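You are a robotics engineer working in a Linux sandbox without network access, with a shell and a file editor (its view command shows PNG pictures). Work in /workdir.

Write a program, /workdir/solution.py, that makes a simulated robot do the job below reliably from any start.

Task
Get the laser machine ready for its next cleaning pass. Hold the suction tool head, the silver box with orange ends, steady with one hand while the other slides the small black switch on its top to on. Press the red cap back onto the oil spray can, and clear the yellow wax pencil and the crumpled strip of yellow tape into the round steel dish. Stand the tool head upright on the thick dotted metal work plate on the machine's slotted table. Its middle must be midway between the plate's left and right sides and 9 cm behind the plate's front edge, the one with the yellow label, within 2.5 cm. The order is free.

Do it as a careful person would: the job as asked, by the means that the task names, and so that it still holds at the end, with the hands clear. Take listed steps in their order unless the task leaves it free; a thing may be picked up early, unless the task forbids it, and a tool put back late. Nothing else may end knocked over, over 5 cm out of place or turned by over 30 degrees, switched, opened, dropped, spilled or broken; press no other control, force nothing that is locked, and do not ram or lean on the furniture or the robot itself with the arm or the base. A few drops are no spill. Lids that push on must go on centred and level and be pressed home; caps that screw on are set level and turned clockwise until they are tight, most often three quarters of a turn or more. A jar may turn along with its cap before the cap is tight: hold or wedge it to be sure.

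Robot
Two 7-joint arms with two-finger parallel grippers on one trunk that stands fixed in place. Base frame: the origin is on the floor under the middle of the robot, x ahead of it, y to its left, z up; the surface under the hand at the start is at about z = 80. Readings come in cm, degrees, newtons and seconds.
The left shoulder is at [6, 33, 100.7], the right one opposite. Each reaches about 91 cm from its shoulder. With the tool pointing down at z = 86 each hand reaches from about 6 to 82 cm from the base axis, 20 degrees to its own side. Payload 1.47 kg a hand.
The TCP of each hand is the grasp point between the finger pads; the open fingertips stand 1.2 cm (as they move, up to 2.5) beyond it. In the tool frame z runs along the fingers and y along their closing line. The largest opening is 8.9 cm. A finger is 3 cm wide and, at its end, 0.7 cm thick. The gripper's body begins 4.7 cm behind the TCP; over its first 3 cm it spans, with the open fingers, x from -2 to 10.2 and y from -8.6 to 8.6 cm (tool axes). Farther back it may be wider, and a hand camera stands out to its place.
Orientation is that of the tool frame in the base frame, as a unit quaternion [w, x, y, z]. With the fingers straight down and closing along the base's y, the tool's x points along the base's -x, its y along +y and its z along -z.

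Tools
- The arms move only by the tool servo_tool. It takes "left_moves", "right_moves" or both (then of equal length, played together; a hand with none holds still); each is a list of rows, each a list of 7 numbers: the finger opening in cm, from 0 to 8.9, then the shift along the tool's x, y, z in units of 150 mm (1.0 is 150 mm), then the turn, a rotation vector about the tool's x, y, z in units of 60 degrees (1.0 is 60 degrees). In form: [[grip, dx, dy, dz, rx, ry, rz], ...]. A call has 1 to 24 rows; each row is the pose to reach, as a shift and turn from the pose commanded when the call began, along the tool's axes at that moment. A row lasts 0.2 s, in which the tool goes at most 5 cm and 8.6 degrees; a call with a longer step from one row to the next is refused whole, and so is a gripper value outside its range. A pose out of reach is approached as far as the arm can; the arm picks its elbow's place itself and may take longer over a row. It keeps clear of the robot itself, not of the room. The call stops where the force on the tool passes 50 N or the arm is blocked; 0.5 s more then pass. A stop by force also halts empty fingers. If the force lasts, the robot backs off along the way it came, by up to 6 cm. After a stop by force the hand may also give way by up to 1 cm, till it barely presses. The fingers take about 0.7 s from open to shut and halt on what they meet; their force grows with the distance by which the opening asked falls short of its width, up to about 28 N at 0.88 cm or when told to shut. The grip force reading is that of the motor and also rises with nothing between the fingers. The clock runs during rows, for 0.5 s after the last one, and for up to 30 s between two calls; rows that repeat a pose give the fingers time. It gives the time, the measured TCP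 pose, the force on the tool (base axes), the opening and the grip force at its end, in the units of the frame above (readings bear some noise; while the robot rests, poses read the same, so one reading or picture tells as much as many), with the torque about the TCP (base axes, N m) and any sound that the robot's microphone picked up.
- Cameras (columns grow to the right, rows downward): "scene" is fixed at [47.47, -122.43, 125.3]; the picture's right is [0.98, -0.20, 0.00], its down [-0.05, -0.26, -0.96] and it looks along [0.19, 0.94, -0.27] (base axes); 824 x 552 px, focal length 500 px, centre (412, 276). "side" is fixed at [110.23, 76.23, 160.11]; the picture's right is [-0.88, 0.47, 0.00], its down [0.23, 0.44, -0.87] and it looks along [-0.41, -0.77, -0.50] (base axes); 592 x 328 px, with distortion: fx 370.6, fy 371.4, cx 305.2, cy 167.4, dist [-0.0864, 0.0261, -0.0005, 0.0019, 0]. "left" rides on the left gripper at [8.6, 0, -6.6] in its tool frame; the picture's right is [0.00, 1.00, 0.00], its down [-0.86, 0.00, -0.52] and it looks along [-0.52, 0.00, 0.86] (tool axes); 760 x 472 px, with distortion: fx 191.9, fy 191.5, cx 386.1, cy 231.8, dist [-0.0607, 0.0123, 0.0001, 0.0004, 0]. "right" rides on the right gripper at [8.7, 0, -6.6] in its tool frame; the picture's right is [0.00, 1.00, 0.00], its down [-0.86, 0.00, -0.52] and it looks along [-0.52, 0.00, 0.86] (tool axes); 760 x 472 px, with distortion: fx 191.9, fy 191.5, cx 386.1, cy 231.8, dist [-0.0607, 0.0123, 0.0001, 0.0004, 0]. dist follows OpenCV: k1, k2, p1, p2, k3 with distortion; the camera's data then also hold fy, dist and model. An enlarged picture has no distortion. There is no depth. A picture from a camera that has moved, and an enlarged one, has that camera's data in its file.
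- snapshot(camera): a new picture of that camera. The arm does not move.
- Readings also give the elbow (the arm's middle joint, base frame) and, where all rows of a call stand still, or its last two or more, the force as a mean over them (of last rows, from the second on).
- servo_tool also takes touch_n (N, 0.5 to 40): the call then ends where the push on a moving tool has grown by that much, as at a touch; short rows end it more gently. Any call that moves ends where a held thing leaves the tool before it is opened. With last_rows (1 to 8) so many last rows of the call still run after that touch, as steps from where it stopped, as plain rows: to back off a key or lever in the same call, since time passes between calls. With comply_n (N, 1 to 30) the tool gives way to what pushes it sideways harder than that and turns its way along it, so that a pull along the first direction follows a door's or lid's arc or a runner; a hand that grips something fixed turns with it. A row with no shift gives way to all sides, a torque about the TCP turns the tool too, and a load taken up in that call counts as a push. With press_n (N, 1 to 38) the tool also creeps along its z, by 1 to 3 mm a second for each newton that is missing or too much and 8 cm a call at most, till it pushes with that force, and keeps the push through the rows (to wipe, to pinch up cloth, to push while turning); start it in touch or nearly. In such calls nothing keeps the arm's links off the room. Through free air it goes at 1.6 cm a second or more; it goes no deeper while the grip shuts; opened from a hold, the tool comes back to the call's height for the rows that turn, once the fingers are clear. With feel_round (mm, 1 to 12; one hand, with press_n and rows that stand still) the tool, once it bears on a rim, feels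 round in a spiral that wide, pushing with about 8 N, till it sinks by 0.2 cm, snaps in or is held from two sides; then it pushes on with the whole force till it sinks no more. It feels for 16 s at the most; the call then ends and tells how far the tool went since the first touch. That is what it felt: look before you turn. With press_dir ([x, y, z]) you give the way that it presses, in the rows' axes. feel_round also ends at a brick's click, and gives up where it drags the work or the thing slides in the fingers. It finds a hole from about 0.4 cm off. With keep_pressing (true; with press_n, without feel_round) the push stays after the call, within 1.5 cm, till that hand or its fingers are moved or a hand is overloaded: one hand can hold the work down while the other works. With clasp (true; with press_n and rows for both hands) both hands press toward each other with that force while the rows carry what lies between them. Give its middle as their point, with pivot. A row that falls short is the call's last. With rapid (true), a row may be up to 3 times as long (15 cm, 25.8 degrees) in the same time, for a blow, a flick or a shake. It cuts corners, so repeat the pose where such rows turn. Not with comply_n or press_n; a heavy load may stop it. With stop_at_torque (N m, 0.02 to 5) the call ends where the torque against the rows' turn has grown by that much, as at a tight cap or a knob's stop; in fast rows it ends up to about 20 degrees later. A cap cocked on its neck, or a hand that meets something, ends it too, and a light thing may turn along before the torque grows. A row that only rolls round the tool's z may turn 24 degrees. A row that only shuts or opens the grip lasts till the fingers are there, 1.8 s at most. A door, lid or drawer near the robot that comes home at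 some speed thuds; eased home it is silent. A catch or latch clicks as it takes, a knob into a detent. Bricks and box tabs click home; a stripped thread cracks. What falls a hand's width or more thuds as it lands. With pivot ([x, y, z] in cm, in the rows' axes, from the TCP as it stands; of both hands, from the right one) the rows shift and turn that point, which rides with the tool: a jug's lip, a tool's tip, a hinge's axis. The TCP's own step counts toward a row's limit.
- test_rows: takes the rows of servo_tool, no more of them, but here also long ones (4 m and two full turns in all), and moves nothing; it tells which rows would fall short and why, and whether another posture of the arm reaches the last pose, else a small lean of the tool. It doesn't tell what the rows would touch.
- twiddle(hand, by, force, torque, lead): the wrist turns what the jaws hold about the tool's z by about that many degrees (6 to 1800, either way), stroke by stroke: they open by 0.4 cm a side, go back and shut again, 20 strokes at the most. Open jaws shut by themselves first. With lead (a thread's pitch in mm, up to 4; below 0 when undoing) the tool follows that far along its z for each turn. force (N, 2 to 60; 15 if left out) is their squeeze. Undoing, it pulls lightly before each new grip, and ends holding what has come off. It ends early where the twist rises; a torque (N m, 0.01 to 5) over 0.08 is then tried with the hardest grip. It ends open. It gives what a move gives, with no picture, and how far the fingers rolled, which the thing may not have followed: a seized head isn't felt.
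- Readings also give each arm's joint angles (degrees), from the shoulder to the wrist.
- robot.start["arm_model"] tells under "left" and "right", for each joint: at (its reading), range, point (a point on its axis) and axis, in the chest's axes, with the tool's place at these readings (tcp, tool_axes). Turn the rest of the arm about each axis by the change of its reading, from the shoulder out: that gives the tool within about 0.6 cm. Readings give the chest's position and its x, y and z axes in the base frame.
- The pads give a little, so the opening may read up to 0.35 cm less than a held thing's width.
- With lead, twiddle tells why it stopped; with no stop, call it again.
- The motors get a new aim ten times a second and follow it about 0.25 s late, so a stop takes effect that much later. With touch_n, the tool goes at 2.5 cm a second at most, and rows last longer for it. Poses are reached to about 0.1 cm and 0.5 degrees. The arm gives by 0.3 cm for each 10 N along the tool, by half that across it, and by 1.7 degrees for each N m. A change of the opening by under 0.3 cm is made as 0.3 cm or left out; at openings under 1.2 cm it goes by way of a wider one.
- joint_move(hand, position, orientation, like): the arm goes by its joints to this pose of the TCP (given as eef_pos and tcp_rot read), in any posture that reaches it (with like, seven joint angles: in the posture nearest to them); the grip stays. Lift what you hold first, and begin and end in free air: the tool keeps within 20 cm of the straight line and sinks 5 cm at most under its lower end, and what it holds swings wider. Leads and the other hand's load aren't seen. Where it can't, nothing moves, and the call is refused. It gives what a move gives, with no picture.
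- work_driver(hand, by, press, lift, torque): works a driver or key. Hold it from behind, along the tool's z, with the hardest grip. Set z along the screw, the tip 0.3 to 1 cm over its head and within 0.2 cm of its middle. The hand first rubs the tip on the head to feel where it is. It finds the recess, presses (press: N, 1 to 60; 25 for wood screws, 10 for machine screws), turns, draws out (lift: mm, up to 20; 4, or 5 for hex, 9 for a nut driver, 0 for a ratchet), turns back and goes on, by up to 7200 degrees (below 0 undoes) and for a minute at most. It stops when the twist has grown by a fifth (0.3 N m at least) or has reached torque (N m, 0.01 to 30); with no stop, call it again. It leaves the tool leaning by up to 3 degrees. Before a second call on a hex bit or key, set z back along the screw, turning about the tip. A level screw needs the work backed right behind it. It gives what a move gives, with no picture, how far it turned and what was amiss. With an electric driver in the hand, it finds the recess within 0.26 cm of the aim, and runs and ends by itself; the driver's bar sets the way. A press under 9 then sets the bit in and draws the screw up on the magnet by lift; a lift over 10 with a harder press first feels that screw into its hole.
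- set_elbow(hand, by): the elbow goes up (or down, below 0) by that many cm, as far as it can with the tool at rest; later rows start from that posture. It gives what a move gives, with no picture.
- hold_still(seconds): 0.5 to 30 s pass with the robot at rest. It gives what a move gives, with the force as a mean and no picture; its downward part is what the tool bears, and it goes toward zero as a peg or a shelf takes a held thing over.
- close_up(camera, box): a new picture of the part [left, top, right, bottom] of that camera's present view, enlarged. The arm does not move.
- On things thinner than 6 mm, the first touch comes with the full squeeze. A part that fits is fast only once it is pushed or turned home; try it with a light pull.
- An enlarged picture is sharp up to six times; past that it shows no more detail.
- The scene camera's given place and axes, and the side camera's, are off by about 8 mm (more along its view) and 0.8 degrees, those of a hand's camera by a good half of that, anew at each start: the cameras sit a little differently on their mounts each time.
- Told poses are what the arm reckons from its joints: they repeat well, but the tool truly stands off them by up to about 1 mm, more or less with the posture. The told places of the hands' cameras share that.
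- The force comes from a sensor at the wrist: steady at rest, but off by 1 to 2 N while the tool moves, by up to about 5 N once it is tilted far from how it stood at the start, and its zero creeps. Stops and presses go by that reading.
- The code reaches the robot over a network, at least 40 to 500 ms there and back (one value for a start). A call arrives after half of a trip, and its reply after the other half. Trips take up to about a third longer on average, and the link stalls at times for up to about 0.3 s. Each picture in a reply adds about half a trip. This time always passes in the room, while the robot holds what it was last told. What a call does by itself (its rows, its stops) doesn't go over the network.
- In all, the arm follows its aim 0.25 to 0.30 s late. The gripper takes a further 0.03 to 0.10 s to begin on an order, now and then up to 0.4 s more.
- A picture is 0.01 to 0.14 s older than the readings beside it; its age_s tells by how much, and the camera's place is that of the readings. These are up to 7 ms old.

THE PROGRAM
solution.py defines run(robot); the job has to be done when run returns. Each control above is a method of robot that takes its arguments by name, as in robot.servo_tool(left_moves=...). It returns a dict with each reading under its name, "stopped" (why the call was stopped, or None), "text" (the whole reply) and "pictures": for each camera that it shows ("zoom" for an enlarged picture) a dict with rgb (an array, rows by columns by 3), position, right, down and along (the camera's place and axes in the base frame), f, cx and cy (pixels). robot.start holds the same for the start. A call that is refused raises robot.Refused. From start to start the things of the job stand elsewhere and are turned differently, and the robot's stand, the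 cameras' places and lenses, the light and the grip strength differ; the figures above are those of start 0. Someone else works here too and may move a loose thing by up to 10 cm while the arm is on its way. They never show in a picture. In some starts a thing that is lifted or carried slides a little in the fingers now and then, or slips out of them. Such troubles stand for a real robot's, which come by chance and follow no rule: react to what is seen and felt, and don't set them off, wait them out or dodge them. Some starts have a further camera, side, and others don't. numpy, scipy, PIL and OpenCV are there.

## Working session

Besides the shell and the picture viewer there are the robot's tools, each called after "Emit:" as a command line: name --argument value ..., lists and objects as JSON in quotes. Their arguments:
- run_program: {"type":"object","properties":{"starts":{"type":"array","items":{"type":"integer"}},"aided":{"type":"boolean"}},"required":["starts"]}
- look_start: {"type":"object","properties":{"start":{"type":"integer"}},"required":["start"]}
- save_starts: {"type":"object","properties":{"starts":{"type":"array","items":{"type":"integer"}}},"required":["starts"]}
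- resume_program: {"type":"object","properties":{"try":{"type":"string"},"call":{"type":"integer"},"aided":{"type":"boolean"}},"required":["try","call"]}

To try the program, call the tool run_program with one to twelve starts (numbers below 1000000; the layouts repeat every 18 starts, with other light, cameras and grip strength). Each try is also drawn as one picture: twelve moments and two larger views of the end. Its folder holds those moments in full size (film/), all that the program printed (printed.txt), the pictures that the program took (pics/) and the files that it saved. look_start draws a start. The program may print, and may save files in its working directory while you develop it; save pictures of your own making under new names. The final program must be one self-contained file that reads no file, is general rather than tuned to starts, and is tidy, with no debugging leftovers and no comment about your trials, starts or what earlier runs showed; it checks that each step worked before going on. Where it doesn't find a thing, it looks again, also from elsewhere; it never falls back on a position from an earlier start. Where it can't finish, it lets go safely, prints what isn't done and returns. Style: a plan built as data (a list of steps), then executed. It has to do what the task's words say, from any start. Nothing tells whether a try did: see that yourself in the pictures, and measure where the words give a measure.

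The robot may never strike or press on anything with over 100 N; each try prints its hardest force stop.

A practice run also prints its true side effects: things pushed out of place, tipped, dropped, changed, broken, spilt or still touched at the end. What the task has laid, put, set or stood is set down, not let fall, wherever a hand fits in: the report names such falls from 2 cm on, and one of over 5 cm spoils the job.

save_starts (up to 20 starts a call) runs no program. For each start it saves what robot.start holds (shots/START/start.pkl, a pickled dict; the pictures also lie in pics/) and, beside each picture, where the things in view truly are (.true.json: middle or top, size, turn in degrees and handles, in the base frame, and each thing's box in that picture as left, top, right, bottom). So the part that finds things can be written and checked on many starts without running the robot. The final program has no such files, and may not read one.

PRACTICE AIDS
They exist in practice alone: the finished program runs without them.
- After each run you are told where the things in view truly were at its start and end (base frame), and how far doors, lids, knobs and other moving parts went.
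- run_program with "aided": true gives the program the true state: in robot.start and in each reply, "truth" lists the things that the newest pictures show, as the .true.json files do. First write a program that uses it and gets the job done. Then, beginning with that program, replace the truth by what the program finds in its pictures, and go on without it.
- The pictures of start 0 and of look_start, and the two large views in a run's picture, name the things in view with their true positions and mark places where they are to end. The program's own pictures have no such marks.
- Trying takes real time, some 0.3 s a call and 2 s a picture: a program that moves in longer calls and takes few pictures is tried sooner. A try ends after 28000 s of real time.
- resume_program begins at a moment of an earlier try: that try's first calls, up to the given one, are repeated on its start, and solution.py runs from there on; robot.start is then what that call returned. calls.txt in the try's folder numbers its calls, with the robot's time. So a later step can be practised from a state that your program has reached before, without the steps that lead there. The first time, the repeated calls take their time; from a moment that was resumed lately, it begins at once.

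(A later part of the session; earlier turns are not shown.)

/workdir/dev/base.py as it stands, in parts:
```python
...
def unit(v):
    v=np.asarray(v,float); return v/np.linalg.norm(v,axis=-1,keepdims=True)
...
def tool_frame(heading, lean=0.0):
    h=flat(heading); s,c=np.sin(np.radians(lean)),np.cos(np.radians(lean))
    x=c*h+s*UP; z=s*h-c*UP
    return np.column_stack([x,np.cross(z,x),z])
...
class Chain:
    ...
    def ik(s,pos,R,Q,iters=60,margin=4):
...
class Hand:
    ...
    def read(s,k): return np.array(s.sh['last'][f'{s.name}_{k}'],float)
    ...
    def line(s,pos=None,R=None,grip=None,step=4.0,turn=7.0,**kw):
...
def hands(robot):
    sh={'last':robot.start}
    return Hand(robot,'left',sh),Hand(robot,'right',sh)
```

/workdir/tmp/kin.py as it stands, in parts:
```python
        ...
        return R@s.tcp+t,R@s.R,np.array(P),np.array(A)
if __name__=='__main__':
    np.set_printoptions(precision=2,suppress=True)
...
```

Emit:
run_program --starts '[0,12]' --aided true

```text
start 0: the program ran to its end; ended at 50 s after 36 calls; force stops 0; side effects: none; picture: runs/003_start0/film.png
truly, at the start (base frame, cm): suction tool head middle [54.4, -26.8, 89.7], turned -90.0 degrees; tool head switch middle [54.2, -34.6, 92.8], slid to 0.0 (shut 0.0, open 0.9); penetrating oil can middle [48.9, 21.1, 88.1], turned 148.0 degrees; wax pencil middle [29.7, -37.8, 80.4], turned 118.0 degrees; steel parts dish middle [28.0, -4.2, 82.1], turned -8.0 degrees; crumpled tape middle [36.1, -50.3, 80.2], turned 176.0 degrees; metal work plate middle [103.6, -28.2, 92.0], turned -90.0 degrees
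truly, at the end (base frame, cm): suction tool head middle [54.4, -26.8, 89.7], turned -90.0 degrees; tool head switch middle [54.2, -34.6, 92.8], slid to 0.0 (shut 0.0, open 0.9); penetrating oil can middle [48.9, 21.1, 88.1], turned 148.0 degrees; wax pencil middle [29.7, -37.8, 80.4], turned 118.0 degrees; steel parts dish middle [28.0, -4.2, 82.1], turned -8.0 degrees; crumpled tape middle [36.1, -50.3, 80.2], turned 176.0 degrees; metal work plate middle [103.6, -28.2, 92.0], turned -90.0 degrees; load key middle [52.8, 32.0, 88.1], slid to -0.0 (shut 0.0, open 0.4); park key middle [52.8, 38.5, 88.1], slid to -0.0 (shut 0.0, open 0.4); stop key middle [52.8, 48.5, 88.1], slid to -0.0 (shut 0.0, open 0.4); head up key middle [57.4, 34.9, 88.1], slid to -0.0 (shut 0.0, open 0.4); head down key middle [57.4, 39.2, 88.1], slid to -0.0 (shut 0.0, open 0.4); chuck turn key middle [57.4, 30.6, 88.1], slid to -0.0 (shut 0.0, open 0.4); table in key middle [57.4, 43.5, 88.1], slid to -0.0 (shut 0.0, open 0.4); table out key middle [57.4, 47.8, 88.1], slid to -0.0 (shut 0.0, open 0.4); power dial middle [62.9, 32.5, 88.3], turned to 60.0 degrees (shut 0.0, open 120.0)
truly, parts that move: tool head switch slides from 0 (shut) to 9 (open) mm: 0 at the start, 0 to 0 on the way, 0 at the end; load key slides from 0 (shut) to 4 (open) mm: -0 at the start, -0 to -0 on the way, -0 at the end; park key slides from 0 (shut) to 4 (open) mm: -0 at the start, -0 to -0 on the way, -0 at the end; chuck turn key slides from 0 (shut) to 4 (open) mm: -0 at the start, -0 to -0 on the way, -0 at the end; head up key slides from 0 (shut) to 4 (open) mm: -0 at the start, -0 to -0 on the way, -0 at the end; head down key slides from 0 (shut) to 4 (open) mm: -0 at the start, -0 to -0 on the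 way, -0 at the end; stop key slides from 0 (shut) to 4 (open) mm: -0 at the start, -0 to -0 on the way, -0 at the end; power dial turns from 0 (shut) to 120 (open) degrees: 60 at the start, 60 to 60 on the way, 60 at the end
right p[ 42.07 -22.   116.02] q[ 48.6 -18.7 -24.4 101.9  -7.7  95.4 -85.2] el[  4.41 -38.1  130.  ] F[-0.2 -0.1  0.3] M[ 0.01 -0.03  0.  ] w8.87 gf0.1 stop=None
right p[ 43.9  -11.96 113.99] q[ 41.3 -20.1 -10.9 112.9  -1.7  72.   -9.2] el[  2.71 -37.2  129.99] F[-0.3 -0.1  0.2] M[-0.03 -0.02 -0.01] w8.87 gf0.0 stop=None
right p[ 47.93 -16.03 113.94] q[ 22.6 -30.8   4.8 132.7 -21.7  43.5  38.7] el[ -3.9  -36.6  128.59] F[-0.3 -0.1  0.2] M[-0.07  0.05  0.01] w8.87 gf0.0 stop=None
right p[ 44.1  -20.01 116.03] q[ 12.2 -12.    5.5  97.7   1.3  94.3  77.8] el[  4.88 -32.71 130.39] F[ 0.1  0.3 -0.1] M[-0.04  0.03 -0.01] w8.87 gf0.0 stop=None
right p[ 35.04 -34.95 120.  ] q[ 19.2 -30.9 -13.8 105.2  -7.1 104.8   4.9] el[ -3.7  -37.7  128.52] F[0.  0.3 0. ] M[-0.02  0.   -0.01] w8.87 gf0.0 stop=None
left p[ 42.03  21.94 116.03] q[ 1.590e+01 -1.660e+01  1.100e+00  1.021e+02  1.000e-01  9.480e+01
 -9.320e+01] el[  2.79  33.81 130.29] F[-0.2  0.4  0. ] M[-0.06 -0.04  0.01] w8.87 gf0.1 stop=None
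left p[ 44.    11.96 114.06] q[  9.7 -20.3  13.9 112.6   9.7  72.7 -18.3] el[  0.48  32.7  129.89] F[ 0.5 -0.2 -0.2] M[0.02 0.04 0.  ] w8.87 gf0.2 stop=None
left p[ 48.04  16.08 113.95] q[ -5.1 -35.   26.7 133.2   0.8  41.   22. ] el[ -6.71  29.5  127.41] F[ 0.1 -0.2 -0.2] M[ 0.03 -0.02  0.03] w8.87 gf0.1 stop=None
left p[ 43.99  20.01 116.04] q[-21.7 -14.9  33.2  97.6   8.2  95.1  71.3] el[  4.    29.09 130.1 ] F[-0.1 -0.1  0. ] M[ 0.01 -0.02  0.  ] w8.87 gf0.1 stop=None
left p[ 34.99  35.02 119.96] q[-14.5 -29.9   6.4 105.5   3.2 104.1  -8.4] el[ -3.59  29.9  128.7 ] F[0.  0.4 0.1] M[-0.03 -0.01  0.  ] w8.87 gf0.0 stop=None
right p[ 64.95 -31.2  111.98] q[-53.5  -8.9  50.2 136.6 -14.6 -21.9  18.7] el[  8.49 -29.63 130.2 ] F[-0.1 -0.8 -0.2] M[-0.07  0.06  0.09] w8.87 gf0.1 stop=None
right p[ 72.06 -30.94 109.96] q[-42.7  29.   58.3 123.3  16.7 -51.2 -34.5] el[ 21.2  -41.   124.99] F[-0.3 -0.8  0.1] M[-0.11  0.11  0.13] w8.87 gf0.1 stop=None
right p[ 68.03 -16.17 110.03] q[  1.9  38.   51.5  86.5  74.9 -72.7 -75.1] el[ 26.49 -28.19 121.79] F[-0.2 -0.2 -0.5] M[-0.11  0.02  0.06] w8.87 gf0.0 stop=None
right p[ 67.94 -42.75 110.04] q[-95.4  44.7  92.7 125.2  -5.2  -3.5 -43.4] el[  9.32 -53.79 121.71] F[ 0.1 -0.4  0.6] M[-0.11  0.16  0.07] w8.87 gf0.2 stop=None
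right p[ 55.09 -31.11 124.94] q[-95.3  29.3 114.9 147.8  10.3 -72.9 -35.8] el[  9.59 -45.79 127.31] F[-0.1 -0.8  0.1] M[-0.16  0.13  0.16] w8.87 gf0.0 stop=None

start 12: the program ran to its end; ended at 51 s after 36 calls; force stops 0; side effects: none; picture: runs/003_start12/film.png
truly, at the start (base frame, cm): suction tool head middle [44.0, -34.9, 89.7], turned -90.0 degrees; tool head switch middle [43.8, -42.7, 92.8], slid to 0.0 (shut 0.0, open 0.9); penetrating oil can middle [44.2, 14.5, 88.1], turned -13.0 degrees; wax pencil middle [42.2, -14.5, 80.4], turned 54.0 degrees; steel parts dish middle [47.1, 0.2, 82.1], turned 81.0 degrees; crumpled tape middle [31.1, -42.0, 80.2], turned -30.0 degrees; metal work plate middle [108.6, -33.2, 92.0], turned -90.0 degrees
truly, at the end (base frame, cm): suction tool head middle [44.0, -34.9, 89.7], turned -90.0 degrees; tool head switch middle [43.8, -42.7, 92.8], slid to 0.0 (shut 0.0, open 0.9); penetrating oil can middle [44.2, 14.5, 88.1], turned -13.0 degrees; wax pencil middle [42.2, -14.5, 80.4], turned 54.0 degrees; steel parts dish middle [47.1, 0.2, 82.1], turned 81.0 degrees; crumpled tape middle [31.1, -42.0, 80.2], turned -30.0 degrees; metal work plate middle [108.6, -33.2, 92.0], turned -90.0 degrees; lid middle [37.0, 24.0, 82.3], turned -90.0 degrees; park key middle [57.8, 33.5, 88.1], slid to -0.0 (shut 0.0, open 0.4); load key middle [57.8, 27.0, 88.1], slid to -0.0 (shut 0.0, open 0.4); stop key middle [57.8, 43.5, 88.1], slid to -0.0 (shut 0.0, open 0.4); head down key middle [62.4, 34.2, 88.1], slid to -0.0 (shut 0.0, open 0.4); table in key middle [62.4, 38.5, 88.1], slid to -0.0 (shut 0.0, open 0.4); head up key middle [62.4, 29.9, 88.1], slid to -0.0 (shut 0.0, open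 0.4); table out key middle [62.4, 42.8, 88.1], slid to -0.0 (shut 0.0, open 0.4); chuck turn key middle [62.4, 25.6, 88.1], slid to -0.0 (shut 0.0, open 0.4)
truly, parts that move: tool head switch slides from 0 (shut) to 9 (open) mm: 0 at the start, 0 to 0 on the way, 0 at the end; load key slides from 0 (shut) to 4 (open) mm: -0 at the start, -0 to -0 on the way, -0 at the end; park key slides from 0 (shut) to 4 (open) mm: -0 at the start, -0 to -0 on the way, -0 at the end; chuck turn key slides from 0 (shut) to 4 (open) mm: -0 at the start, -0 to -0 on the way, -0 at the end; head up key slides from 0 (shut) to 4 (open) mm: -0 at the start, -0 to -0 on the way, -0 at the end; head down key slides from 0 (shut) to 4 (open) mm: -0 at the start, -0 to -0 on the way, -0 at the end; power dial turns from 0 (shut) to 120 (open) degrees: 60 at the start, 60 to 60 on the way, 60 at the end; table in key slides from 0 (shut) to 4 (open) mm: -0 at the start, -0 to -0 on the way, -0 at the end
right p[ 42.02 -21.94 115.92] q[ 67.6 -22.8 -37.6 101.8 -13.7  96.7 -79.4] el[  6.1 -41.2 129.3] F[-0.1  0.2 -0.2] M[-0.04 -0.02  0.  ] w8.87 gf0.0 stop=None
right p[ 43.96 -12.03 114.08] q[ 55.8 -21.9 -22.3 112.9  -7.   72.2  -5. ] el[  4.  -39.4 129.7] F[-0.1  0.  -0.2] M[ 0.01 -0.01 -0.01] w8.87 gf0.0 stop=None
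right p[ 48.   -16.02 114.01] q[ 37.5 -30.5  -6.9 131.6 -31.3  46.8  45.7] el[ -1.9  -39.79 128.61] F[ 0.3 -0.6 -0.3] M[0.05 0.   0.05] w8.87 gf0.0 stop=None
right p[ 44.   -19.92 116.03] q[ 28.2 -12.1  -7.6  97.7  -1.9  94.4  80.7] el[  5.4 -34.1 130.4] F[-0.1  0.2 -0.3] M[-0.02  0.    0.  ] w8.87 gf0.1 stop=None
right p[ 35.04 -35.03 119.96] q[ 35.1 -33.6 -22.5 104.9 -12.7 106.1  12.1] el[ -2.79 -41.69 127.78] F[0.  0.4 0. ] M[-0.07  0.   -0.01] w8.87 gf0.1 stop=None
left p[ 42.01  21.91 116.03] q[ 19.6 -16.9  -2.1 102.4  -0.4  94.4 -92.2] el[  2.78  34.39 130.31] F[-0.2  0.2 -0.3] M[-0.05 -0.03  0.  ] w8.87 gf0.1 stop=None
left p[ 43.91  12.03 113.93] q[ 13.3 -20.   11.1 112.7   8.2  72.8 -17.5] el[  0.69  33.21 130.01] F[ 0.1 -0.3 -0.3] M[0.02 0.01 0.01] w8.87 gf0.1 stop=None
left p[ 48.03  16.05 113.97] q[ -1.8 -34.1  24.1 133.2  -2.   40.9  24.2] el[ -6.4  30.5 127.6] F[ 0.  -0.1 -0.5] M[ 0.   -0.05  0.01] w8.87 gf0.0 stop=None
left p[ 44.02  19.98 116.08] q[-17.6 -14.5  30.   97.8   7.   94.7  72.3] el[  4.01  29.61 130.19] F[-0.2  0.   0. ] M[ 0.   -0.03  0.  ] w8.87 gf0.1 stop=None
left p[ 34.95  35.01 119.98] q[-11.2 -29.8   4.3 105.5   2.3 104.2  -6.9] el[ -3.7   30.7  128.71] F[-0.3 -0.3 -0.4] M[ 0.04 -0.06  0.  ] w8.87 gf0.0 stop=None
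right p[ 69.94 -36.07 111.87] q[ 39.8   7.5 -53.8 122.6 -41.4 -22.8  40.1] el[ 13.98 -31.8  129.3 ] F[ 0.4 -1.  -0.5] M[ 0.05 -0.04  0.14] w8.87 gf0.0 stop=None
right p[ 76.97 -36.05 110.07] q[ 30.6  34.  -48.6 110.8 -18.7 -47.4  37.5] el[ 24.6  -26.61 123.09] F[ 0.6 -0.9 -0.6] M[ 0.02 -0.09  0.14] w8.87 gf0.1 stop=None
right p[ 73.02 -21.15 110.02] q[ 83.6  50.8 -83.2 111.5  24.    1.5  30.4] el[ 13.7 -10.6 118.8] F[ 0.3 -0.9 -0.3] M[ 0.03 -0.02  0.11] w8.87 gf0.1 stop=None
right p[ 73.03 -47.79 110.09] q[-23.7  36.  -13.5  74.1 -93.  -53.8  80.6] el[ 25.11 -42.7  121.39] F[ 0.7 -0.1 -0.1] M[0.02 0.01 0.09] w8.87 gf0.0 stop=None
right p[ 60.07 -35.97 124.87] q[ -6.2  -0.3   0.3 139.   -5.8 -68.5   3.9] el[ 11.09 -33.5  130.  ] F[ 0.7 -0.7 -0.9] M[-0.05 -0.16  0.1 ] w8.87 gf0.0 stop=None
```

```bash
cd /workdir; ls runs/003_start0 ; cat > dev/cam.py <<'EOF'
import numpy as np, cv2
from scipy.spatial.transform import Rotation as Rot
from scipy.optimize import least_squares
from base import unit
class View:
    def __init__(s,pic,mount=np.zeros(6)):
        s.rgb=np.ascontiguousarray(pic['rgb']); s.h,s.w=s.rgb.shape[:2]
        s.K=np.array([[pic['f'],0,pic['cx']],[0,pic.get('fy',pic['f']),pic['cy']],[0,0,1.]])
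        s.dist=np.array(pic.get('dist',np.zeros(5)),float)
        s.told_R=Rot.from_matrix(np.column_stack([pic['right'],pic['down'],pic['along']])).as_matrix(); s.told_p=np.array(pic['position'],float)
        s.remount(mount)
    def remount(s,m):
        s.R=s.told_R@Rot.from_rotvec(m[3:]).as_matrix(); s.p=s.told_p+s.told_R@m[:3]
    def project(s,X):
        c=(np.asarray(X,float)-s.p)@s.R
        z=np.where(c[...,2]>0.5,c[...,2],np.nan); x=c[...,0]/z; y=c[...,1]/z; r2=x*x+y*y
        k1,k2,p1,p2,k3=s.dist; g=1+r2*(k1+r2*(k2+r2*k3))
        u=x*g+2*p1*x*y+p2*(r2+2*x*x); v=y*g+p1*(r2+2*y*y)+2*p2*x*y
        return np.stack([s.K[0,0]*u+s.K[0,2]-OFF,s.K[1,1]*v+s.K[1,2]-OFF],-1)
    def rays(s,uv):
        uv=np.asarray(uv,float).reshape(-1,1,2)+OFF
        n=cv2.undistortPointsIter(uv,s.K,s.dist,None,None,(cv2.TERM_CRITERIA_COUNT,20,0)).reshape(-1,2)
        return unit(np.c_[n,np.ones(len(n))])@s.R.T
    def on_level(s,uv,z):
        d=s.rays(uv); return s.p+d*((z-s.p[2])/d[:,2])[:,None]
OFF=0.5
def tri(vs,uvs):
    A=np.zeros((3,3));b=np.zeros(3)
    for v,uv in zip(vs,uvs):
        d=v.rays([uv])[0]; M=np.eye(3)-np.outer(d,d); A+=M; b+=M@v.p
    X=np.linalg.solve(A,b); return X,[np.round(v.project(X)-uv,1) for v,uv in zip(vs,uvs)]
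def features(v,sift):
    f=260.; n=900
    g=(np.mgrid[:n,:n]-n/2)/f
    D=np.stack([g[0],g[1],-np.ones((n,n))],-1)
    uv=v.project(v.p+D*10)
    ok=np.isfinite(uv).all(-1)&(uv[...,0]>8)&(uv[...,0]<v.w-8)&(uv[...,1]>8)&(uv[...,1]<v.h*0.76)
    uv=np.nan_to_num(uv,nan=-1).astype(np.float32)
    gray=cv2.cvtColor(v.rgb,cv2.COLOR_RGB2GRAY)
    im=cv2.remap(gray,uv[...,0],uv[...,1],cv2.INTER_CUBIC)
    kp,des=sift.detectAndCompute(im,ok.astype(np.uint8))
    pt=np.array([k.pt for k in kp])
    d=unit(np.c_[(pt[:,1]-n/2)/f,(pt[:,0]-n/2)/f,-np.ones(len(pt))])
    return d@v.R,des,im
def calibrate(views,dbg=False):
    sift=cv2.SIFT_create(2500,contrastThreshold=0.015,enable_precise_upscale=True)
    F=[features(v,sift) for v in views]; I=[];J=[];A=[];B=[]
    for i in range(len(views)):
        for j in range(i):
            if np.linalg.norm(views[i].p-views[j].p)<3: continue
            ms=[m for m,n in cv2.BFMatcher().knnMatch(F[i][1],F[j][1],2) if m.distance<0.75*n.distance]
            for m in ms: I.append(i);J.append(j);A.append(F[i][0][m.queryIdx]);B.append(F[j][0][m.trainIdx])
    I,J,A,B=map(np.array,(I,J,A,B))
    def res(m):
        for v in views: v.remount(m)
        R=np.array([v.R for v in views]); P=np.array([v.p for v in views])
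        a=np.einsum('nij,nj->ni',R[I],A); b=np.einsum('nij,nj->ni',R[J],B); t=unit(P[J]-P[I])
        na=np.cross(t,a); nb=np.cross(t,b)
        return np.einsum('ni,ni->n',na,b)/np.sqrt((na**2).sum(1)+(nb**2).sum(1))
    m=np.zeros(6); sc=np.array([.5,.5,.5,.01,.01,.01])
    for gate,soft in((0.04,0.008),(0.01,0.002),(0.005,0.001)):
        keep=np.abs(res(m))<gate
        o=least_squares(lambda m:np.r_[res(m)[keep]/soft,m/sc*0.3],m,loss='cauchy',x_scale=sc); m=o.x
    r=res(m)
    if dbg: print(len(I),keep.sum(),np.degrees(np.median(np.abs(r[keep]))).round(3),m[:3].round(2),np.degrees(m[3:]).round(2),'sd',(np.sqrt(np.diag(np.linalg.inv(o.jac.T@o.jac)))*[1,1,1,57,57,57]).round(3))
    return m
EOF
cat > tmp/c1.py <<'EOF'
import sys; sys.path.insert(0,'dev')
import pickle,cam,time
from cam import *
for run in('003_start0','003_start12'):
  P=pickle.load(open(f'runs/{run}/pics.pkl','rb'))
  for off in(0,0.5):
    cam.OFF=off
    for h in('left','right'):
        t=time.time()
        vs=[View(p) for p in P if p['cam']==h and p['tag']=='cal']
        print(run,off,h,end=' '); calibrate(vs,True)
print(time.time()-t)
sift=cv2.SIFT_create()
cv2.imwrite('tmp/a.png',cv2.resize(np.hstack([features(v,sift)[2] for v in vs[:3]]),None,fx=.6,fy=.6))
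EOF
python3 tmp/c1.py
```

```text
calls.txt
film
film.png
pics
pics.pkl
printed.txt
solution.py
003_start0 0 left 1306 682 0.047 [ 0.18 -0.35 -0.18] [-0.16 -0.37  0.17] sd [0.015 0.029 0.018 0.028 0.015 0.023]
003_start0 0 right 887 372 0.049 [ 0.11  0.37 -0.34] [ 0.07  0.08 -0.13] sd [0.019 0.029 0.026 0.031 0.021 0.049]
003_start0 0.5 left 1353 673 0.043 [ 0.12 -0.4  -0.17] [-0.07 -0.42  0.15] sd [0.014 0.027 0.019 0.027 0.014 0.022]
003_start0 0.5 right 799 345 0.059 [-0.04  0.47 -0.28] [ 0.29  0.12 -0.13] sd [0.022 0.035 0.032 0.036 0.019 0.056]
003_start12 0 left 1270 529 0.047 [-0.27 -0.2  -0.01] [-0.  -0.  -0.6] sd [0.015 0.03  0.019 0.031 0.016 0.032]
003_start12 0 right 1049 291 0.05 [ 0.44 -0.33  1.02] [-0.02  0.01  0.61] sd [0.019 0.037 0.028 0.032 0.022 0.043]
003_start12 0.5 left 1295 499 0.042 [-0.36 -0.3   0.02] [ 0.02 -0.04 -0.59] sd [0.014 0.031 0.019 0.031 0.015 0.029]
003_start12 0.5 right 949 289 0.049 [ 0.31 -0.37  1.01] [0.09 0.   0.6 ] sd [0.022 0.04  0.025 0.04  0.024 0.044]
1.383507490158081
```

```bash
cd /workdir; cat > tmp/c2.py <<'EOF'
import sys; sys.path.insert(0,'dev')
import pickle
from cam import *
P=pickle.load(open(f'runs/003_start0/pics.pkl','rb'))
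Z=[p for p in P if p['tag']=='platez']; W=[p for p in P if p['tag']=='plate']
for p in Z: print(p['position'],p['f'],p['cx'],p['cy'],p['rgb'].shape)
M=np.vstack([np.hstack([Z[0]['rgb'][:470,:760],Z[1]['rgb'][:470,:760]]),np.hstack([Z[2]['rgb'][:470,:760],Z[3]['rgb'][:470,:760]]),np.hstack([W[0]['rgb'][:470],W[4]['rgb'][:470]])])
cv2.imwrite('tmp/a.png',M[...,::-1])
EOF
python3 tmp/c2.py
```

```text
[ 61.7  -31.11 122.44] 353.9 392.8 340.7 (473, 760, 3)
[ 66.14 -30.93 119.23] 353.9 392.8 340.7 (473, 760, 3)
[ 64.86 -14.99 120.47] 353.9 392.8 340.7 (473, 760, 3)
[ 64.81 -44.15 120.36] 353.9 392.8 340.7 (473, 760, 3)
[ 45.89 -31.18 130.86] 353.9 392.8 340.7 (473, 760, 3)
```

View /workdir/tmp/a.png

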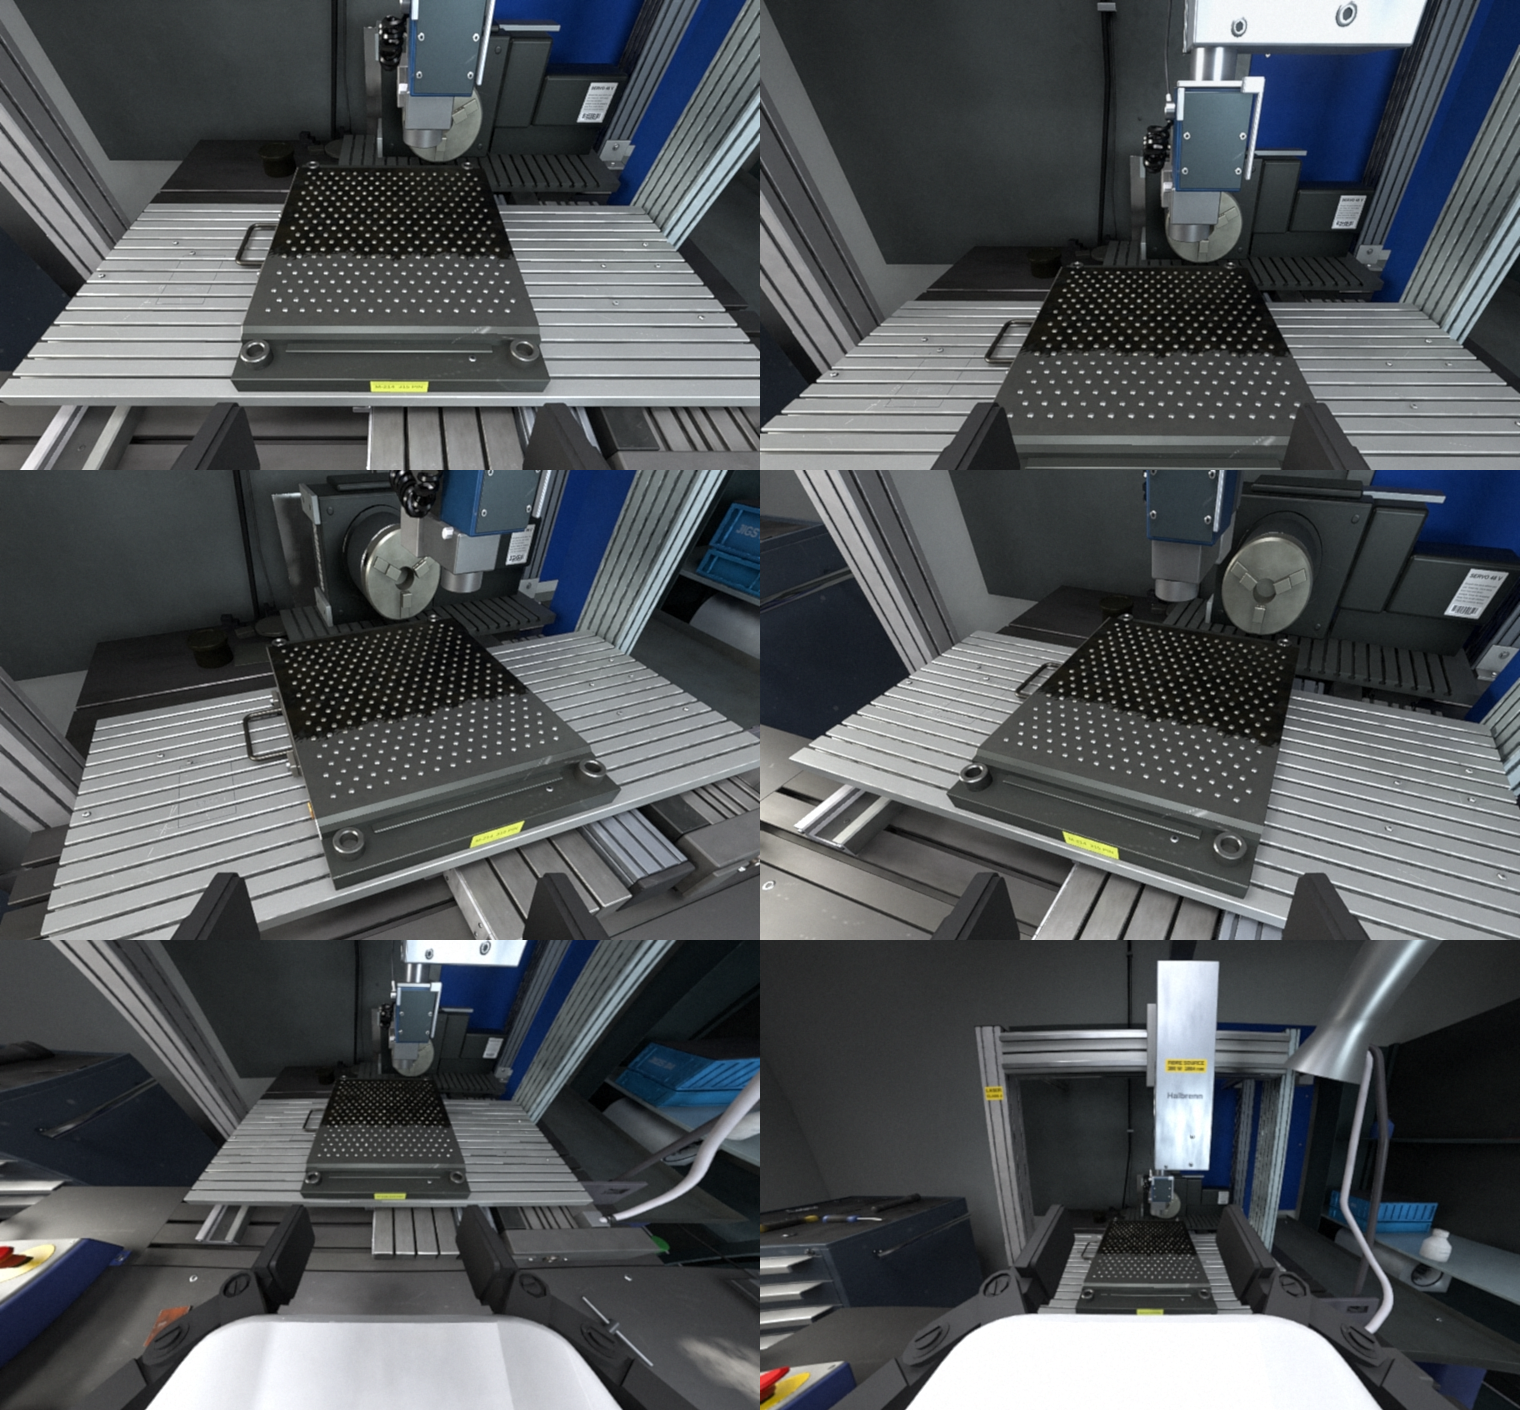

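```bash
cd /workdir; cat > tmp/c3.py <<'EOF'
import sys; sys.path.insert(0,'dev')
import pickle
from cam import *
np.set_printoptions(precision=2,suppress=True)
P=pickle.load(open(f'runs/003_start0/pics.pkl','rb'))
m=calibrate([View(p) for p in P if p['cam']=='right' and p['tag'] in('cal','plate')],True)
Z=[View(p,m) for p in P if p['tag']=='platez']; W=[View(p,m) for p in P if p['tag']=='plate']
def T(name,**k):
    vs=[];uv=[]
    for a,(u,v) in k.items():
        i=int(a[1]); 
        if a[0]=='z': vs.append(Z[i]); uv.append((u-760*(i%2),v-470*(i//2)))
        else: vs.append(W[i]); uv.append((u-760*(i==4),v-940))
    X,e=tri(vs,np.array(uv,float)); print(name,X,np.abs(e).max())
T('label',z0=(399.5,387),z2=(497,834),z3=(1091,845))
T('front left bottom',z0=(234,391),z2=(337,889),z3=(952,808))
T('front right bottom',z0=(549,392),z2=(615,802),z3=(1246,898))
T('front right top',z0=(550,381),z2=(620,790),z3=(1249,884))
T('bush L',z0=(256,350),z2=(349,839),z3=(972,772))
T('bush R',z0=(525,349),z2=(592,767),z3=(1230,842))
T('top edge R',z0=(538,325),z3=(1259,810),z2=(587,746))
T('top edge L',z0=(243,326),z3=(982,750),z2=(320,814))
T('chamfer low R',z0=(539,334),z3=(1257,821),z2=(590,752))
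T('first dot R',z0=(513,311),z3=(1238,799),z2=(562,739))
T('blue box bl',z0=(411,96),z1=(1175,191),z2=(478,536),z3=(1146,538))
T('blue box br',z0=(475,97),z1=(1248,191),z2=(526,530),z3=(1214,539))
T('nozzle',z0=(424,143),z1=(1193,238),z2=(462,588),z3=(1174,596))
T('big box br',z1=(1411,45),w0=(518,965),w4=(1208,1169))
T('big box bl',z1=(1195,46),w0=(407,965),w4=(1156,1169))
S=pickle.load(open('shots/1/start.pkl','rb'))
for d in (30,40,50): print('lamp',W[4].p+d*W[4].rays([(1292-760,1068-940)])[0])
sc=View(S['pictures']['scene']); print([sc.p+d*sc.rays([(560,35)])[0]+[0,-5,0] for d in (60,70,80)])
EOF
python3 tmp/c3.py
```

```text
3210 998 0.07 [-0.12  0.36 -0.3 ] [ 0.15  0.17 -0.17] sd [0.02 0.02 0.02 0.02 0.01 0.01]
label [ 80.34 -32.01  91.18] 1.1
front left bottom [ 80.12 -15.15  90.59] 1.8
front right bottom [ 80.28 -47.53  90.3 ] 2.8
front right top [ 80.58 -47.25  92.1 ] 3.8
bush L [ 82.86 -17.47  94.04] 1.1
bush R [ 83.21 -44.76  93.92] 2.4
top edge R [ 86.44 -46.59  94.35] 10.0
top edge L [ 86.6  -15.48  93.62] 2.8
chamfer low R [ 85.7  -46.69  93.81] 8.8
first dot R [ 88.14 -44.46  94.22] 2.9
blue box bl [ 94.37 -32.75 112.62] 2.3
blue box br [ 95.   -37.99 112.56] 7.2
nozzle [ 97.9  -34.34 107.68] 3.4
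big box br [ 95.93 -47.89 121.37] 1.0
big box bl [ 96.54 -33.82 121.19] 1.7
lamp [ 68.89 -48.18 138.39]
lamp [ 76.67 -53.88 141.  ]
lamp [ 84.46 -59.59 143.6 ]
[array([ 82.54, -68.69, 141.34]), array([ 85.24, -59.14, 140.18]), array([ 87.94, -49.58, 139.02])]
```

```bash
cd /workdir; cat > tmp/k2.py <<'EOF'
import sys; sys.path.insert(0,'dev')
from base import *
import json,glob,time
np.set_printoptions(precision=0,suppress=True,linewidth=200)
rng=np.random.default_rng(0)
def truth(i):
    T={}
    for f in glob.glob(f'shots/{i}/pics/*.true.json'):
        for t in json.load(open(f))['things']: T[t['name']]=t
    return T
for i in (12,0,8,14,15,10,5):
    st=pickle.load(open(f'shots/{i}/start.pkl','rb')); T=truth(i)
    c=Chain(st['arm_model']['right'],np.array(st['chest position']))
    stub=np.array(T['suction tool head']['handles'][0]); pc=T['metal work plate']['centre']
    g=np.array([pc[0]-13.6,pc[1]-2.8+5.6,112.0])
    seeds=np.radians([0,10,0,100,0,0,0])+rng.normal(size=(16,7))*np.radians([30,20,30,30,30,40,30])
    print(i,stub,g)
    for hd in (0,10,20,30):
        row=''
        for lean in (30,40,50,60,70,80,90):
            R=tool_frame(hd,lean)
            _,a=c.ik(stub,R,seeds); _,b=c.ik(g,R,seeds,iters=120)
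            row+=f' {lean}:{a.sum():2d}/{b.sum():2d}'
        print('  ',hd,row)
EOF
time python3 tmp/k2.py
```

```text
12 [ 44. -29.  96.] [ 95. -30. 112.]
   0  30:16/ 0 40:16/ 0 50:16/ 0 60: 2/ 0 70: 1/16 80: 0/16 90: 0/16
   10  30:16/ 0 40:16/ 0 50:16/ 0 60: 2/ 0 70: 2/15 80: 2/16 90: 0/16
   20  30:16/ 0 40:16/ 0 50:16/ 0 60: 8/ 0 70: 5/ 0 80: 8/15 90: 2/16
   30  30:16/ 0 40:16/ 0 50:16/ 0 60:16/ 0 70:12/ 0 80: 8/ 0 90: 5/10
0 [ 55. -21.  96.] [ 90. -25. 112.]
   0  30:16/ 0 40:16/ 0 50:16/15 60:16/15 70:16/16 80:16/16 90: 9/16
   10  30:15/ 0 40:15/ 0 50:16/15 60:16/15 70:16/16 80:15/16 90: 4/16
   20  30:14/ 0 40:16/ 0 50:16/11 60:16/ 9 70:16/11 80:15/14 90: 7/16
   30  30:16/ 0 40:16/ 0 50:16/ 0 60:16/11 70:16/10 80:16/ 7 90: 8/ 6
8 [55.  3. 96.] [ 85.  -0. 112.]
   0  30:16/ 0 40:16/ 0 50:16/ 0 60:16/15 70:16/13 80:16/ 9 90:15/ 9
   10  30:16/ 0 40:16/ 0 50:16/ 0 60:16/14 70:16/14 80:16/15 90:15/16
   20  30:16/ 0 40:16/ 0 50:16/ 0 60:16/14 70:16/13 80:16/16 90:15/16
   30  30:16/ 0 40:16/ 0 50:16/ 0 60:16/15 70:16/15 80:14/14 90:14/14
14 [ 52. -14.  96.] [ 85.  -0. 112.]
   0  30:16/ 0 40:16/ 0 50:16/ 0 60:16/13 70:16/12 80:16/11 90:11/12
   10  30:16/ 0 40:16/ 0 50:16/ 0 60:16/14 70:16/14 80:15/16 90: 6/16
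   20  30:15/ 0 40:15/ 0 50:16/ 0 60:16/14 70:16/14 80:14/16 90: 1/16
   30  30:16/ 0 40:16/ 0 50:16/ 0 60:16/14 70:16/15 80:16/16 90: 9/16
15 [42. -4. 96.] [ 85. -25. 112.]
   0  30:16/ 0 40:15/14 50:15/15 60:15/15 70:15/16 80:15/16 90:15/16
   10  30:16/ 0 40:15/15 50:15/15 60:15/16 70:15/15 80:15/16 90: 8/16
   20  30:16/ 0 40:15/16 50:15/16 60:15/16 70:15/16 80:15/16 90: 6/16
   30  30:16/ 0 40:15/16 50:15/14 60:15/14 70:15/14 80:14/12 90: 5/16
10 [ 44. -10.  96.] [ 85. -10. 112.]
   0  30:16/ 0 40:16/ 0 50:16/13 60:16/11 70:16/10 80:16/ 9 90: 6/16
   10  30:16/ 0 40:16/ 0 50:16/12 60:16/12 70:16/14 80:16/16 90: 5/16
   20  30:16/ 0 40:16/ 0 50:16/14 60:16/15 70:16/14 80:16/16 90: 5/16
   30  30:15/ 0 40:16/ 0 50:16/15 60:16/15 70:16/16 80:16/16 90: 0/16
5 [ 61. -36.  96.] [ 85. -25. 112.]
   0  30:16/ 0 40:16/15 50:16/15 60:16/15 70:15/16 80:15/16 90:15/16
   10  30:16/ 0 40:16/15 50:16/15 60:16/15 70:16/16 80:16/16 90:13/16
   20  30:16/ 0 40:16/12 50:16/12 60:16/12 70:16/12 80:16/16 90:13/16
   30  30:16/ 0 40:16/11 50:16/10 60:16/10 70:16/10 80:16/ 9 90:16/16
real	0m8.207s
user	0m8.220s
sys	0m0.084s
```

```bash
cd /workdir; cat >> dev/base.py <<'EOF'
np.set_printoptions(precision=2,suppress=True,linewidth=200)
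class Log:
    def __init__(s,robot): s.robot=robot; s.pics=[]
    def shot(s,cam,tag,box=None,**kw):
        r=s.robot.snapshot(camera=cam) if box is None else s.robot.close_up(camera=cam,box=[float(b) for b in box])
        p=list(r['pictures'].values())[0]; p.update(tag=tag,cam=cam,truth=r.get('truth'),**kw); s.pics.append(p); return p
    def around(s,cam,X,rad,tag):
        from cam import View
        p=s.robot.start['pictures'][cam] if cam in('scene','side') else s.shot(cam,tag+'_wide')
        v=View(p); uv=v.project(np.array(X,float)); r=rad/np.linalg.norm(v.p-X)*p['f']
        return s.shot(cam,tag,[max(0,uv[0]-r),max(0,uv[1]-r),min(v.w,uv[0]+r),min(v.h,uv[1]+r)])
    def save(s): pickle.dump(s.pics,open('pics.pkl','wb'))
EOF
cat > solution.py <<'EOF'
import sys; sys.path.insert(0,'/workdir/dev')
from base import *
def run(robot):
    L,R=hands(robot); g=Log(robot); f=open('log.txt','w')
    def P(*a): print(*a,file=f,flush=True)
    T={t['name']:t for t in robot.start['truth']}
    L.line([30,30,122],tool_frame(-90))
    R.line([42,-22,116],tool_frame(90)); R.line([42,-42,110],tool_frame(0))
    for w in (8.9,7,5,3,2,0):
        R.line([43,-45,85],grip=w); R.line(grip=w)
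        if w in(8.9,0): g.around('scene',R.pos+[0,0,12],22,'hand')
        R.line([43,-45,80],step=0.5,touch_n=3); P(w,R); R.line([43,-45,85])
    R.line([43,-45,100],tool_frame(90),grip=8.9); g.around('scene',R.pos+[0,0,12],22,'hand')
    R.line([43,-45,100],grip=0);R.line(); g.around('scene',R.pos+[0,0,12],22,'hand')
    R.line([43,-45,115],tool_frame(0),grip=8.9)
    c=np.array(T['suction tool head']['centre']); stub=np.array(T['suction tool head']['handles'][0]); sw=np.array(T['tool head switch']['handles'][0])
    for p,hd,lean in ((c+[-14,0,12],0,60),(c+[-2,0,16],0,25),(c+[0,-16,12],70,50),(c+[8,-8,16],-20,0)):
        R.line(p,tool_frame(hd,lean)); g.shot('right','cal'); g.around('right',c,15,'head')
    R.line(sw+[-5,-15,22],tool_frame(0))
    F=tool_frame(-45,45); grasp=stub+[0,0,0.5]
    L.line(grasp-10*F[:,2]+[0,0,8],F);L.line(grasp-10*F[:,2],F); P(L); g.around('left',stub,12,'pre')
    L.line(grasp,F,step=1.5,touch_n=5); P(L); L.line(grip=0); P(L); g.around('left',stub,12,'held')
    F=tool_frame(0,0)
    R.line(sw+[0,2.4,8],F,grip=0); P(R); g.around('right',sw,10,'sw'); g.around('scene',sw,25,'two')
    R.line(sw+[0,2.4,0],F,step=0.4,touch_n=2); P(R)
    R.line(R.pos+[0,0,0.25],F); P(R); g.around('scene',sw,10,'two');g.around('right',sw,10,'sw')
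    for k in range(12):
        r=R.line(R.pos+[0,-0.25,0],F); P(R.pos,R.read('force'),L.read('force'),[l for l in r['text'].split('\n') if 'sound' in l or 'hear' in l])
        if abs(R.read('force')[1])>12: break
    R.line(R.pos+[0,0.5,0]); R.line(R.pos+[0,0,8]); g.around('right',sw,10,'sw')
    R.line(sw+[-5,-15,22],grip=8.9)
    L.line(grip=8.9); L.line(L.pos-10*L.R[:,2]); L.line([30,30,122],tool_frame(-45))
    F=tool_frame(0,65); grasp=stub+[0,0,0.3]
    R.line(grasp-10*F[:,2]+[0,0,8],F);R.line(grasp-10*F[:,2],F); P(R); g.around('right',stub,12,'pre')
    R.line(grasp,F,step=1.5,touch_n=5); P(R); R.line(grip=0); P(R); g.around('right',stub,12,'held')
    R.line(grasp+[0,0,2],step=1); P(R); g.around('scene',stub,22,'lift')
    R.line(grasp+[0,0,16.5],step=2); P(R); g.around('right',R.pos,12,'held')
    goal=np.array([90.2,-31+5.6,grasp[2]+14])
    R.line(goal+[0,0,2.5],F,step=2.5); P(R); g.around('scene',goal,25,'over');g.around('right',R.pos,12,'held')
    R.line(goal+[0,0,-1],step=0.3,touch_n=5); P(R)
    R.line(grip=8.9); P(R); R.line(R.pos-12*F[:,2],step=2); g.around('scene',goal,25,'placed');g.around('right',goal,20,'placed')
    g.save()
EOF
```

```text
(no output)
```

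Emit:
run_program --starts '[0]' --aided true

```text
start 0: the program ran to its end; ended at 151 s after 112 calls; force stops 0; side effects: none; picture: runs/004_start0/film.png
truly, at the start (base frame, cm): suction tool head middle [54.4, -26.8, 89.7], turned -90.0 degrees; tool head switch middle [54.2, -34.6, 92.8], slid to 0.0 (shut 0.0, open 0.9); penetrating oil can middle [48.9, 21.1, 88.1], turned 148.0 degrees; wax pencil middle [29.7, -37.8, 80.4], turned 118.0 degrees; steel parts dish middle [28.0, -4.2, 82.1], turned -8.0 degrees; crumpled tape middle [36.1, -50.3, 80.2], turned 176.0 degrees; metal work plate middle [103.6, -28.2, 92.0], turned -90.0 degrees
truly, at the end (base frame, cm): suction tool head middle [90.1, -31.1, 103.5], turned -91.0 degrees; tool head switch middle [89.7, -39.8, 106.6], slid to 0.9 (shut 0.0, open 0.9); penetrating oil can middle [48.9, 21.1, 88.1], turned 148.0 degrees; wax pencil middle [29.7, -37.8, 80.4], turned 118.0 degrees; steel parts dish middle [28.0, -4.2, 82.1], turned -8.0 degrees; crumpled tape middle [36.1, -50.4, 80.2], turned 176.0 degrees; metal work plate middle [103.6, -28.2, 92.0], turned -90.0 degrees; slotted table middle [99.4, -30.1, 88.3], slid to 0.0 (shut -0.4, open 19.0); laser head middle [99.2, -39.8, 142.0], slid to 0.0 (shut -4.0, open 5.8); load key middle [52.8, 32.0, 88.1], slid to -0.0 (shut 0.0, open 0.4); park key middle [52.8, 38.5, 88.1], slid to -0.0 (shut 0.0, open 0.4); small nut middle [103.7, -2.2, 90.2], turned -67.0 degrees; lid middle [32.0, 14.2, 82.3], turned -90.0 degrees; chuck turn key middle [57.4, 30.6, 88.1], slid to -0.0 (shut 0.0, open 0.4); head up key middle [57.4, 34.9, 88.1], slid to -0.0 (shut 0.0, open 0.4); head down key middle [57.4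, 39.2, 88.1], slid to -0.0 (shut 0.0, open 0.4)
truly, parts that move: tool head switch slides from 0 (shut) to 9 (open) mm: 0 at the start, 0 to 9 on the way, 9 at the end; load key slides from 0 (shut) to 4 (open) mm: -0 at the start, -0 to -0 on the way, -0 at the end; park key slides from 0 (shut) to 4 (open) mm: -0 at the start, -0 to -0 on the way, -0 at the end; chuck turn key slides from 0 (shut) to 4 (open) mm: -0 at the start, -0 to -0 on the way, -0 at the end; head up key slides from 0 (shut) to 4 (open) mm: -0 at the start, -0 to -0 on the way, -0 at the end; head down key slides from 0 (shut) to 4 (open) mm: -0 at the start, -0 to -0 on the way, -0 at the end; stop key slides from 0 (shut) to 4 (open) mm: -0 at the start, -0 to -0 on the way, -0 at the end; slotted table slides from -4 (shut) to 190 (open) mm: 0 at the start, 0 to 0 on the way, 0 at the end
```

```bash
cd /workdir; sed 's/ q\[[^]]*\]//; s/  */ /g' runs/004_start0/log.txt; cat > dev/mont.py <<'EOF'
import pickle,sys,cv2,numpy as np
def mont(ims,cols=3,w=500,h=311,out='tmp/a.png',labels=None):
    T=[]
    for k,im in enumerate(ims):
        s=min(w/im.shape[1],h/im.shape[0]); a=cv2.resize(im,None,fx=s,fy=s,interpolation=cv2.INTER_AREA)[:h,:w]
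        t=np.zeros((h,w,3),np.uint8); t[:a.shape[0],:a.shape[1]]=a if a.ndim==3 else a[...,None]
        cv2.putText(t,str(labels[k] if labels else k),(4,16),0,0.55,(0,255,0),2); T.append(t)
    while len(T)%cols: T.append(T[0]*0)
    cv2.imwrite(out,np.vstack([np.hstack(T[i:i+cols]) for i in range(0,len(T),cols)])[...,::-1])
if __name__=='__main__':
    P=pickle.load(open(f'runs/{sys.argv[1]}/pics.pkl','rb')); tags=sys.argv[2].split(',')
    I=[i for i,p in enumerate(P) if p['tag'] in tags]
    cols=int(sys.argv[3]) if len(sys.argv)>3 else 3; w=1500//cols
    mont([P[i]['rgb'] for i in I],cols,w,int(w*.64),labels=[f"{i} {P[i]['tag']}" for i in I])
EOF
python3 dev/mont.py 004_start0 hand,two,sw,lift,over,placed
```

```text
8.9 right p[ 43.01 -45.03 81.52] el[ 11.2 -34.5 130. ] F[-0.4 0.1 0.9] M[-0.04 0. -0.01] w8.87 gf0.8 stop=stopped in row 10 (right hand): the force on the tool changed by as much as was asked; the commanded pose now lies on the row's line, as far along as the tool got
7 right p[ 42.99 -45.09 81.8 ] el[ 10.91 -34.59 130. ] F[-0.1 -0.3 1.5] M[0.04 0.03 0. ] w7.0 gf0.0 stop=stopped in row 8 (right hand): the force on the tool changed by as much as was asked; the commanded pose now lies on the row's line, as far along as the tool got
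5 right p[ 43.03 -45.01 82.23] el[ 10.6 -34.81 130.1 ] F[-0.2 -0.2 1.4] M[ 0.04 0.04 -0.01] w5.0 gf0.1 stop=stopped in row 8 (right hand): the force on the tool changed by as much as was asked; the commanded pose now lies on the row's line, as far along as the tool got
3 right p[ 42.99 -44.97 82.44] el[ 10.39 -34.78 130.12] F[-0.3 -0.2 1.1] M[0.03 0.07 0. ] w2.99 gf0.1 stop=stopped in row 7 (right hand): the force on the tool changed by as much as was asked; the commanded pose now lies on the row's line, as far along as the tool got
2 right p[ 42.98 -44.98 82.47] el[ 10.29 -34.79 130.1 ] F[-0.5 -0.2 1.4] M[0.02 0.05 0. ] w2.01 gf0.2 stop=stopped in row 7 (right hand): the force on the tool changed by as much as was asked; the commanded pose now lies on the row's line, as far along as the tool got
0 right p[ 43.06 -45.02 82.37] el[ 10.41 -34.8 130.11] F[0. 0.2 1. ] M[-0.01 0.04 0. ] w0.0 gf22.3 stop=stopped in row 8 (right hand): the force on the tool changed by as much as was asked; the commanded pose now lies on the row's line, as far along as the tool got
left p[ 49.58 -16.18 104.03] el[ 14.6 27.02 128.59] F[ 0.5 -0.5 -0.2] M[0.06 0.03 0.01] w8.87 gf0.1 stop=None
left p[ 54.63 -21.23 96.97] el[ 20.98 21.7 123.8 ] F[ 0.2 -0.2 -0.4] M[ 0. -0.02 0.02] w8.87 gf0.0 stop=None
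left p[ 54.64 -21.27 97.01] el[ 21.08 21.8 123.79] F[ 0.8 -0.4 -0.4] M[-0.12 -0.09 0.15] w4.05 gf27.6 stop=None
right p[ 54.24 -32.11 101.21] el[ 11.91 -34.59 129.8 ] F[ 0.2 -0.4 0. ] M[0.05 0.03 0. ] w0.0 gf22.7 stop=None
right p[ 54.18 -32.27 94.88] el[ 13.21 -37.8 129.19] F[ 0. -0.2 0.7] M[0.04 0.05 0. ] w0.0 gf22.1 stop=stopped in row 19 (right hand): the force on the tool changed by as much as was asked; the commanded pose now lies on the row's line, as far along as the tool got
right p[ 54.19 -32.23 95.12] el[ 13.1 -37.7 129.2] F[ 0.1 -0.2 0.2] M[0.02 0.02 0. ] w0.0 gf23.2 stop=None
[ 54.14 -32.43 95.11] [ 0. -0.1 0.1] [ 0. -0.6 -0.5] []
[ 54.18 -32.75 95.11] [-0.2 -0.5 0.2] [-0.2 -0.2 -0.3] []
[ 54.12 -32.98 95.1 ] [ 0.2 -0.2 0.2] [ 0.4 0.2 -0.6] []
[ 54.16 -33.23 95.14] [0.2 0.5 0.1] [ 0.4 -0.2 -0.4] []
[ 54.19 -33.53 95.15] [ 0.6 1. -0.5] [-0.6 0.5 -0.4] []
[ 54.23 -33.76 95.13] [ 0. 0.1 -0.2] [-0.6 0.4 -0.1] ['heard: click']
[ 54.16 -34.04 95.15] [ 0.3 -0.1 0.1] [-0.2 -0.5 -0.4] []
[ 54.19 -34.1 95.14] [-0.9 2.5 0.5] [ 0. -0.4 -0.3] []
[ 54.2 -34.19 95.16] [-0.9 4.9 0.2] [ 0.6 -2.2 -0.5] []
[ 54.16 -34.26 95.16] [0. 7.3 0.4] [ 0.9 -4.1 -0.2] []
[ 54.14 -34.43 95.12] [-0.5 8.9 1.3] [ 1.5 -7.4 -0.6] []
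[ 54.13 -34.54 95.13] [-1.7 11.3 0.2] [ 1.1 -8.5 -0.3] []
right p[ 45.56 -21.23 101. ] el[-13.9 -11.3 104.8] F[ 0.1 -0.8 0. ] M[-0.07 0.09 0.11] w8.87 gf0.0 stop=None
right p[ 54.6 -21.16 96.78] el[ -3.2 -4.8 102.61] F[-0.2 -0.6 0.1] M[-0.07 0.09 0.09] w8.87 gf0.1 stop=None
right p[ 54.58 -21.24 96.77] el[ -3.2 -4.8 102.61] F[-1.1 -3.7 1. ] M[0.09 0.29 0.24] w4.05 gf27.7 stop=None
right p[ 54.62 -21.11 98.74] el[ -3.19 -4.9 103.7 ] F[ 0.5 -0.5 -11.3] M[0.51 0.06 0.09] w4.05 gf27.6 stop=None
right p[ 54.57 -21.08 113.29] el[ -2.61 -5.89 109.71] F[ 0.3 -0.6 -11.5] M[0.49 0.01 0.09] w4.05 gf27.3 stop=None
right p[ 90.26 -25.22 113.17] el[ 31.08 -19.18 108.92] F[ -0.2 -0.6 -11.5] M[0.49 0.02 0.07] w4.05 gf28.5 stop=None
right p[ 90.18 -25.52 110.48] el[ 30.7 -18.1 108.11] F[ 0.7 -0.6 -7.7] M[0.44 0. 0.04] w4.05 gf28.3 stop=stopped in row 12 (right hand): the force on the tool changed by as much as was asked; the commanded pose now lies on the row's line, as far along as the tool got
right p[ 90.18 -25.56 110.51] el[ 30.7 -18.19 108.22] F[ 0.1 -0.6 0. ] M[-0.07 0.09 0.09] w8.87 gf0.0 stop=None
```

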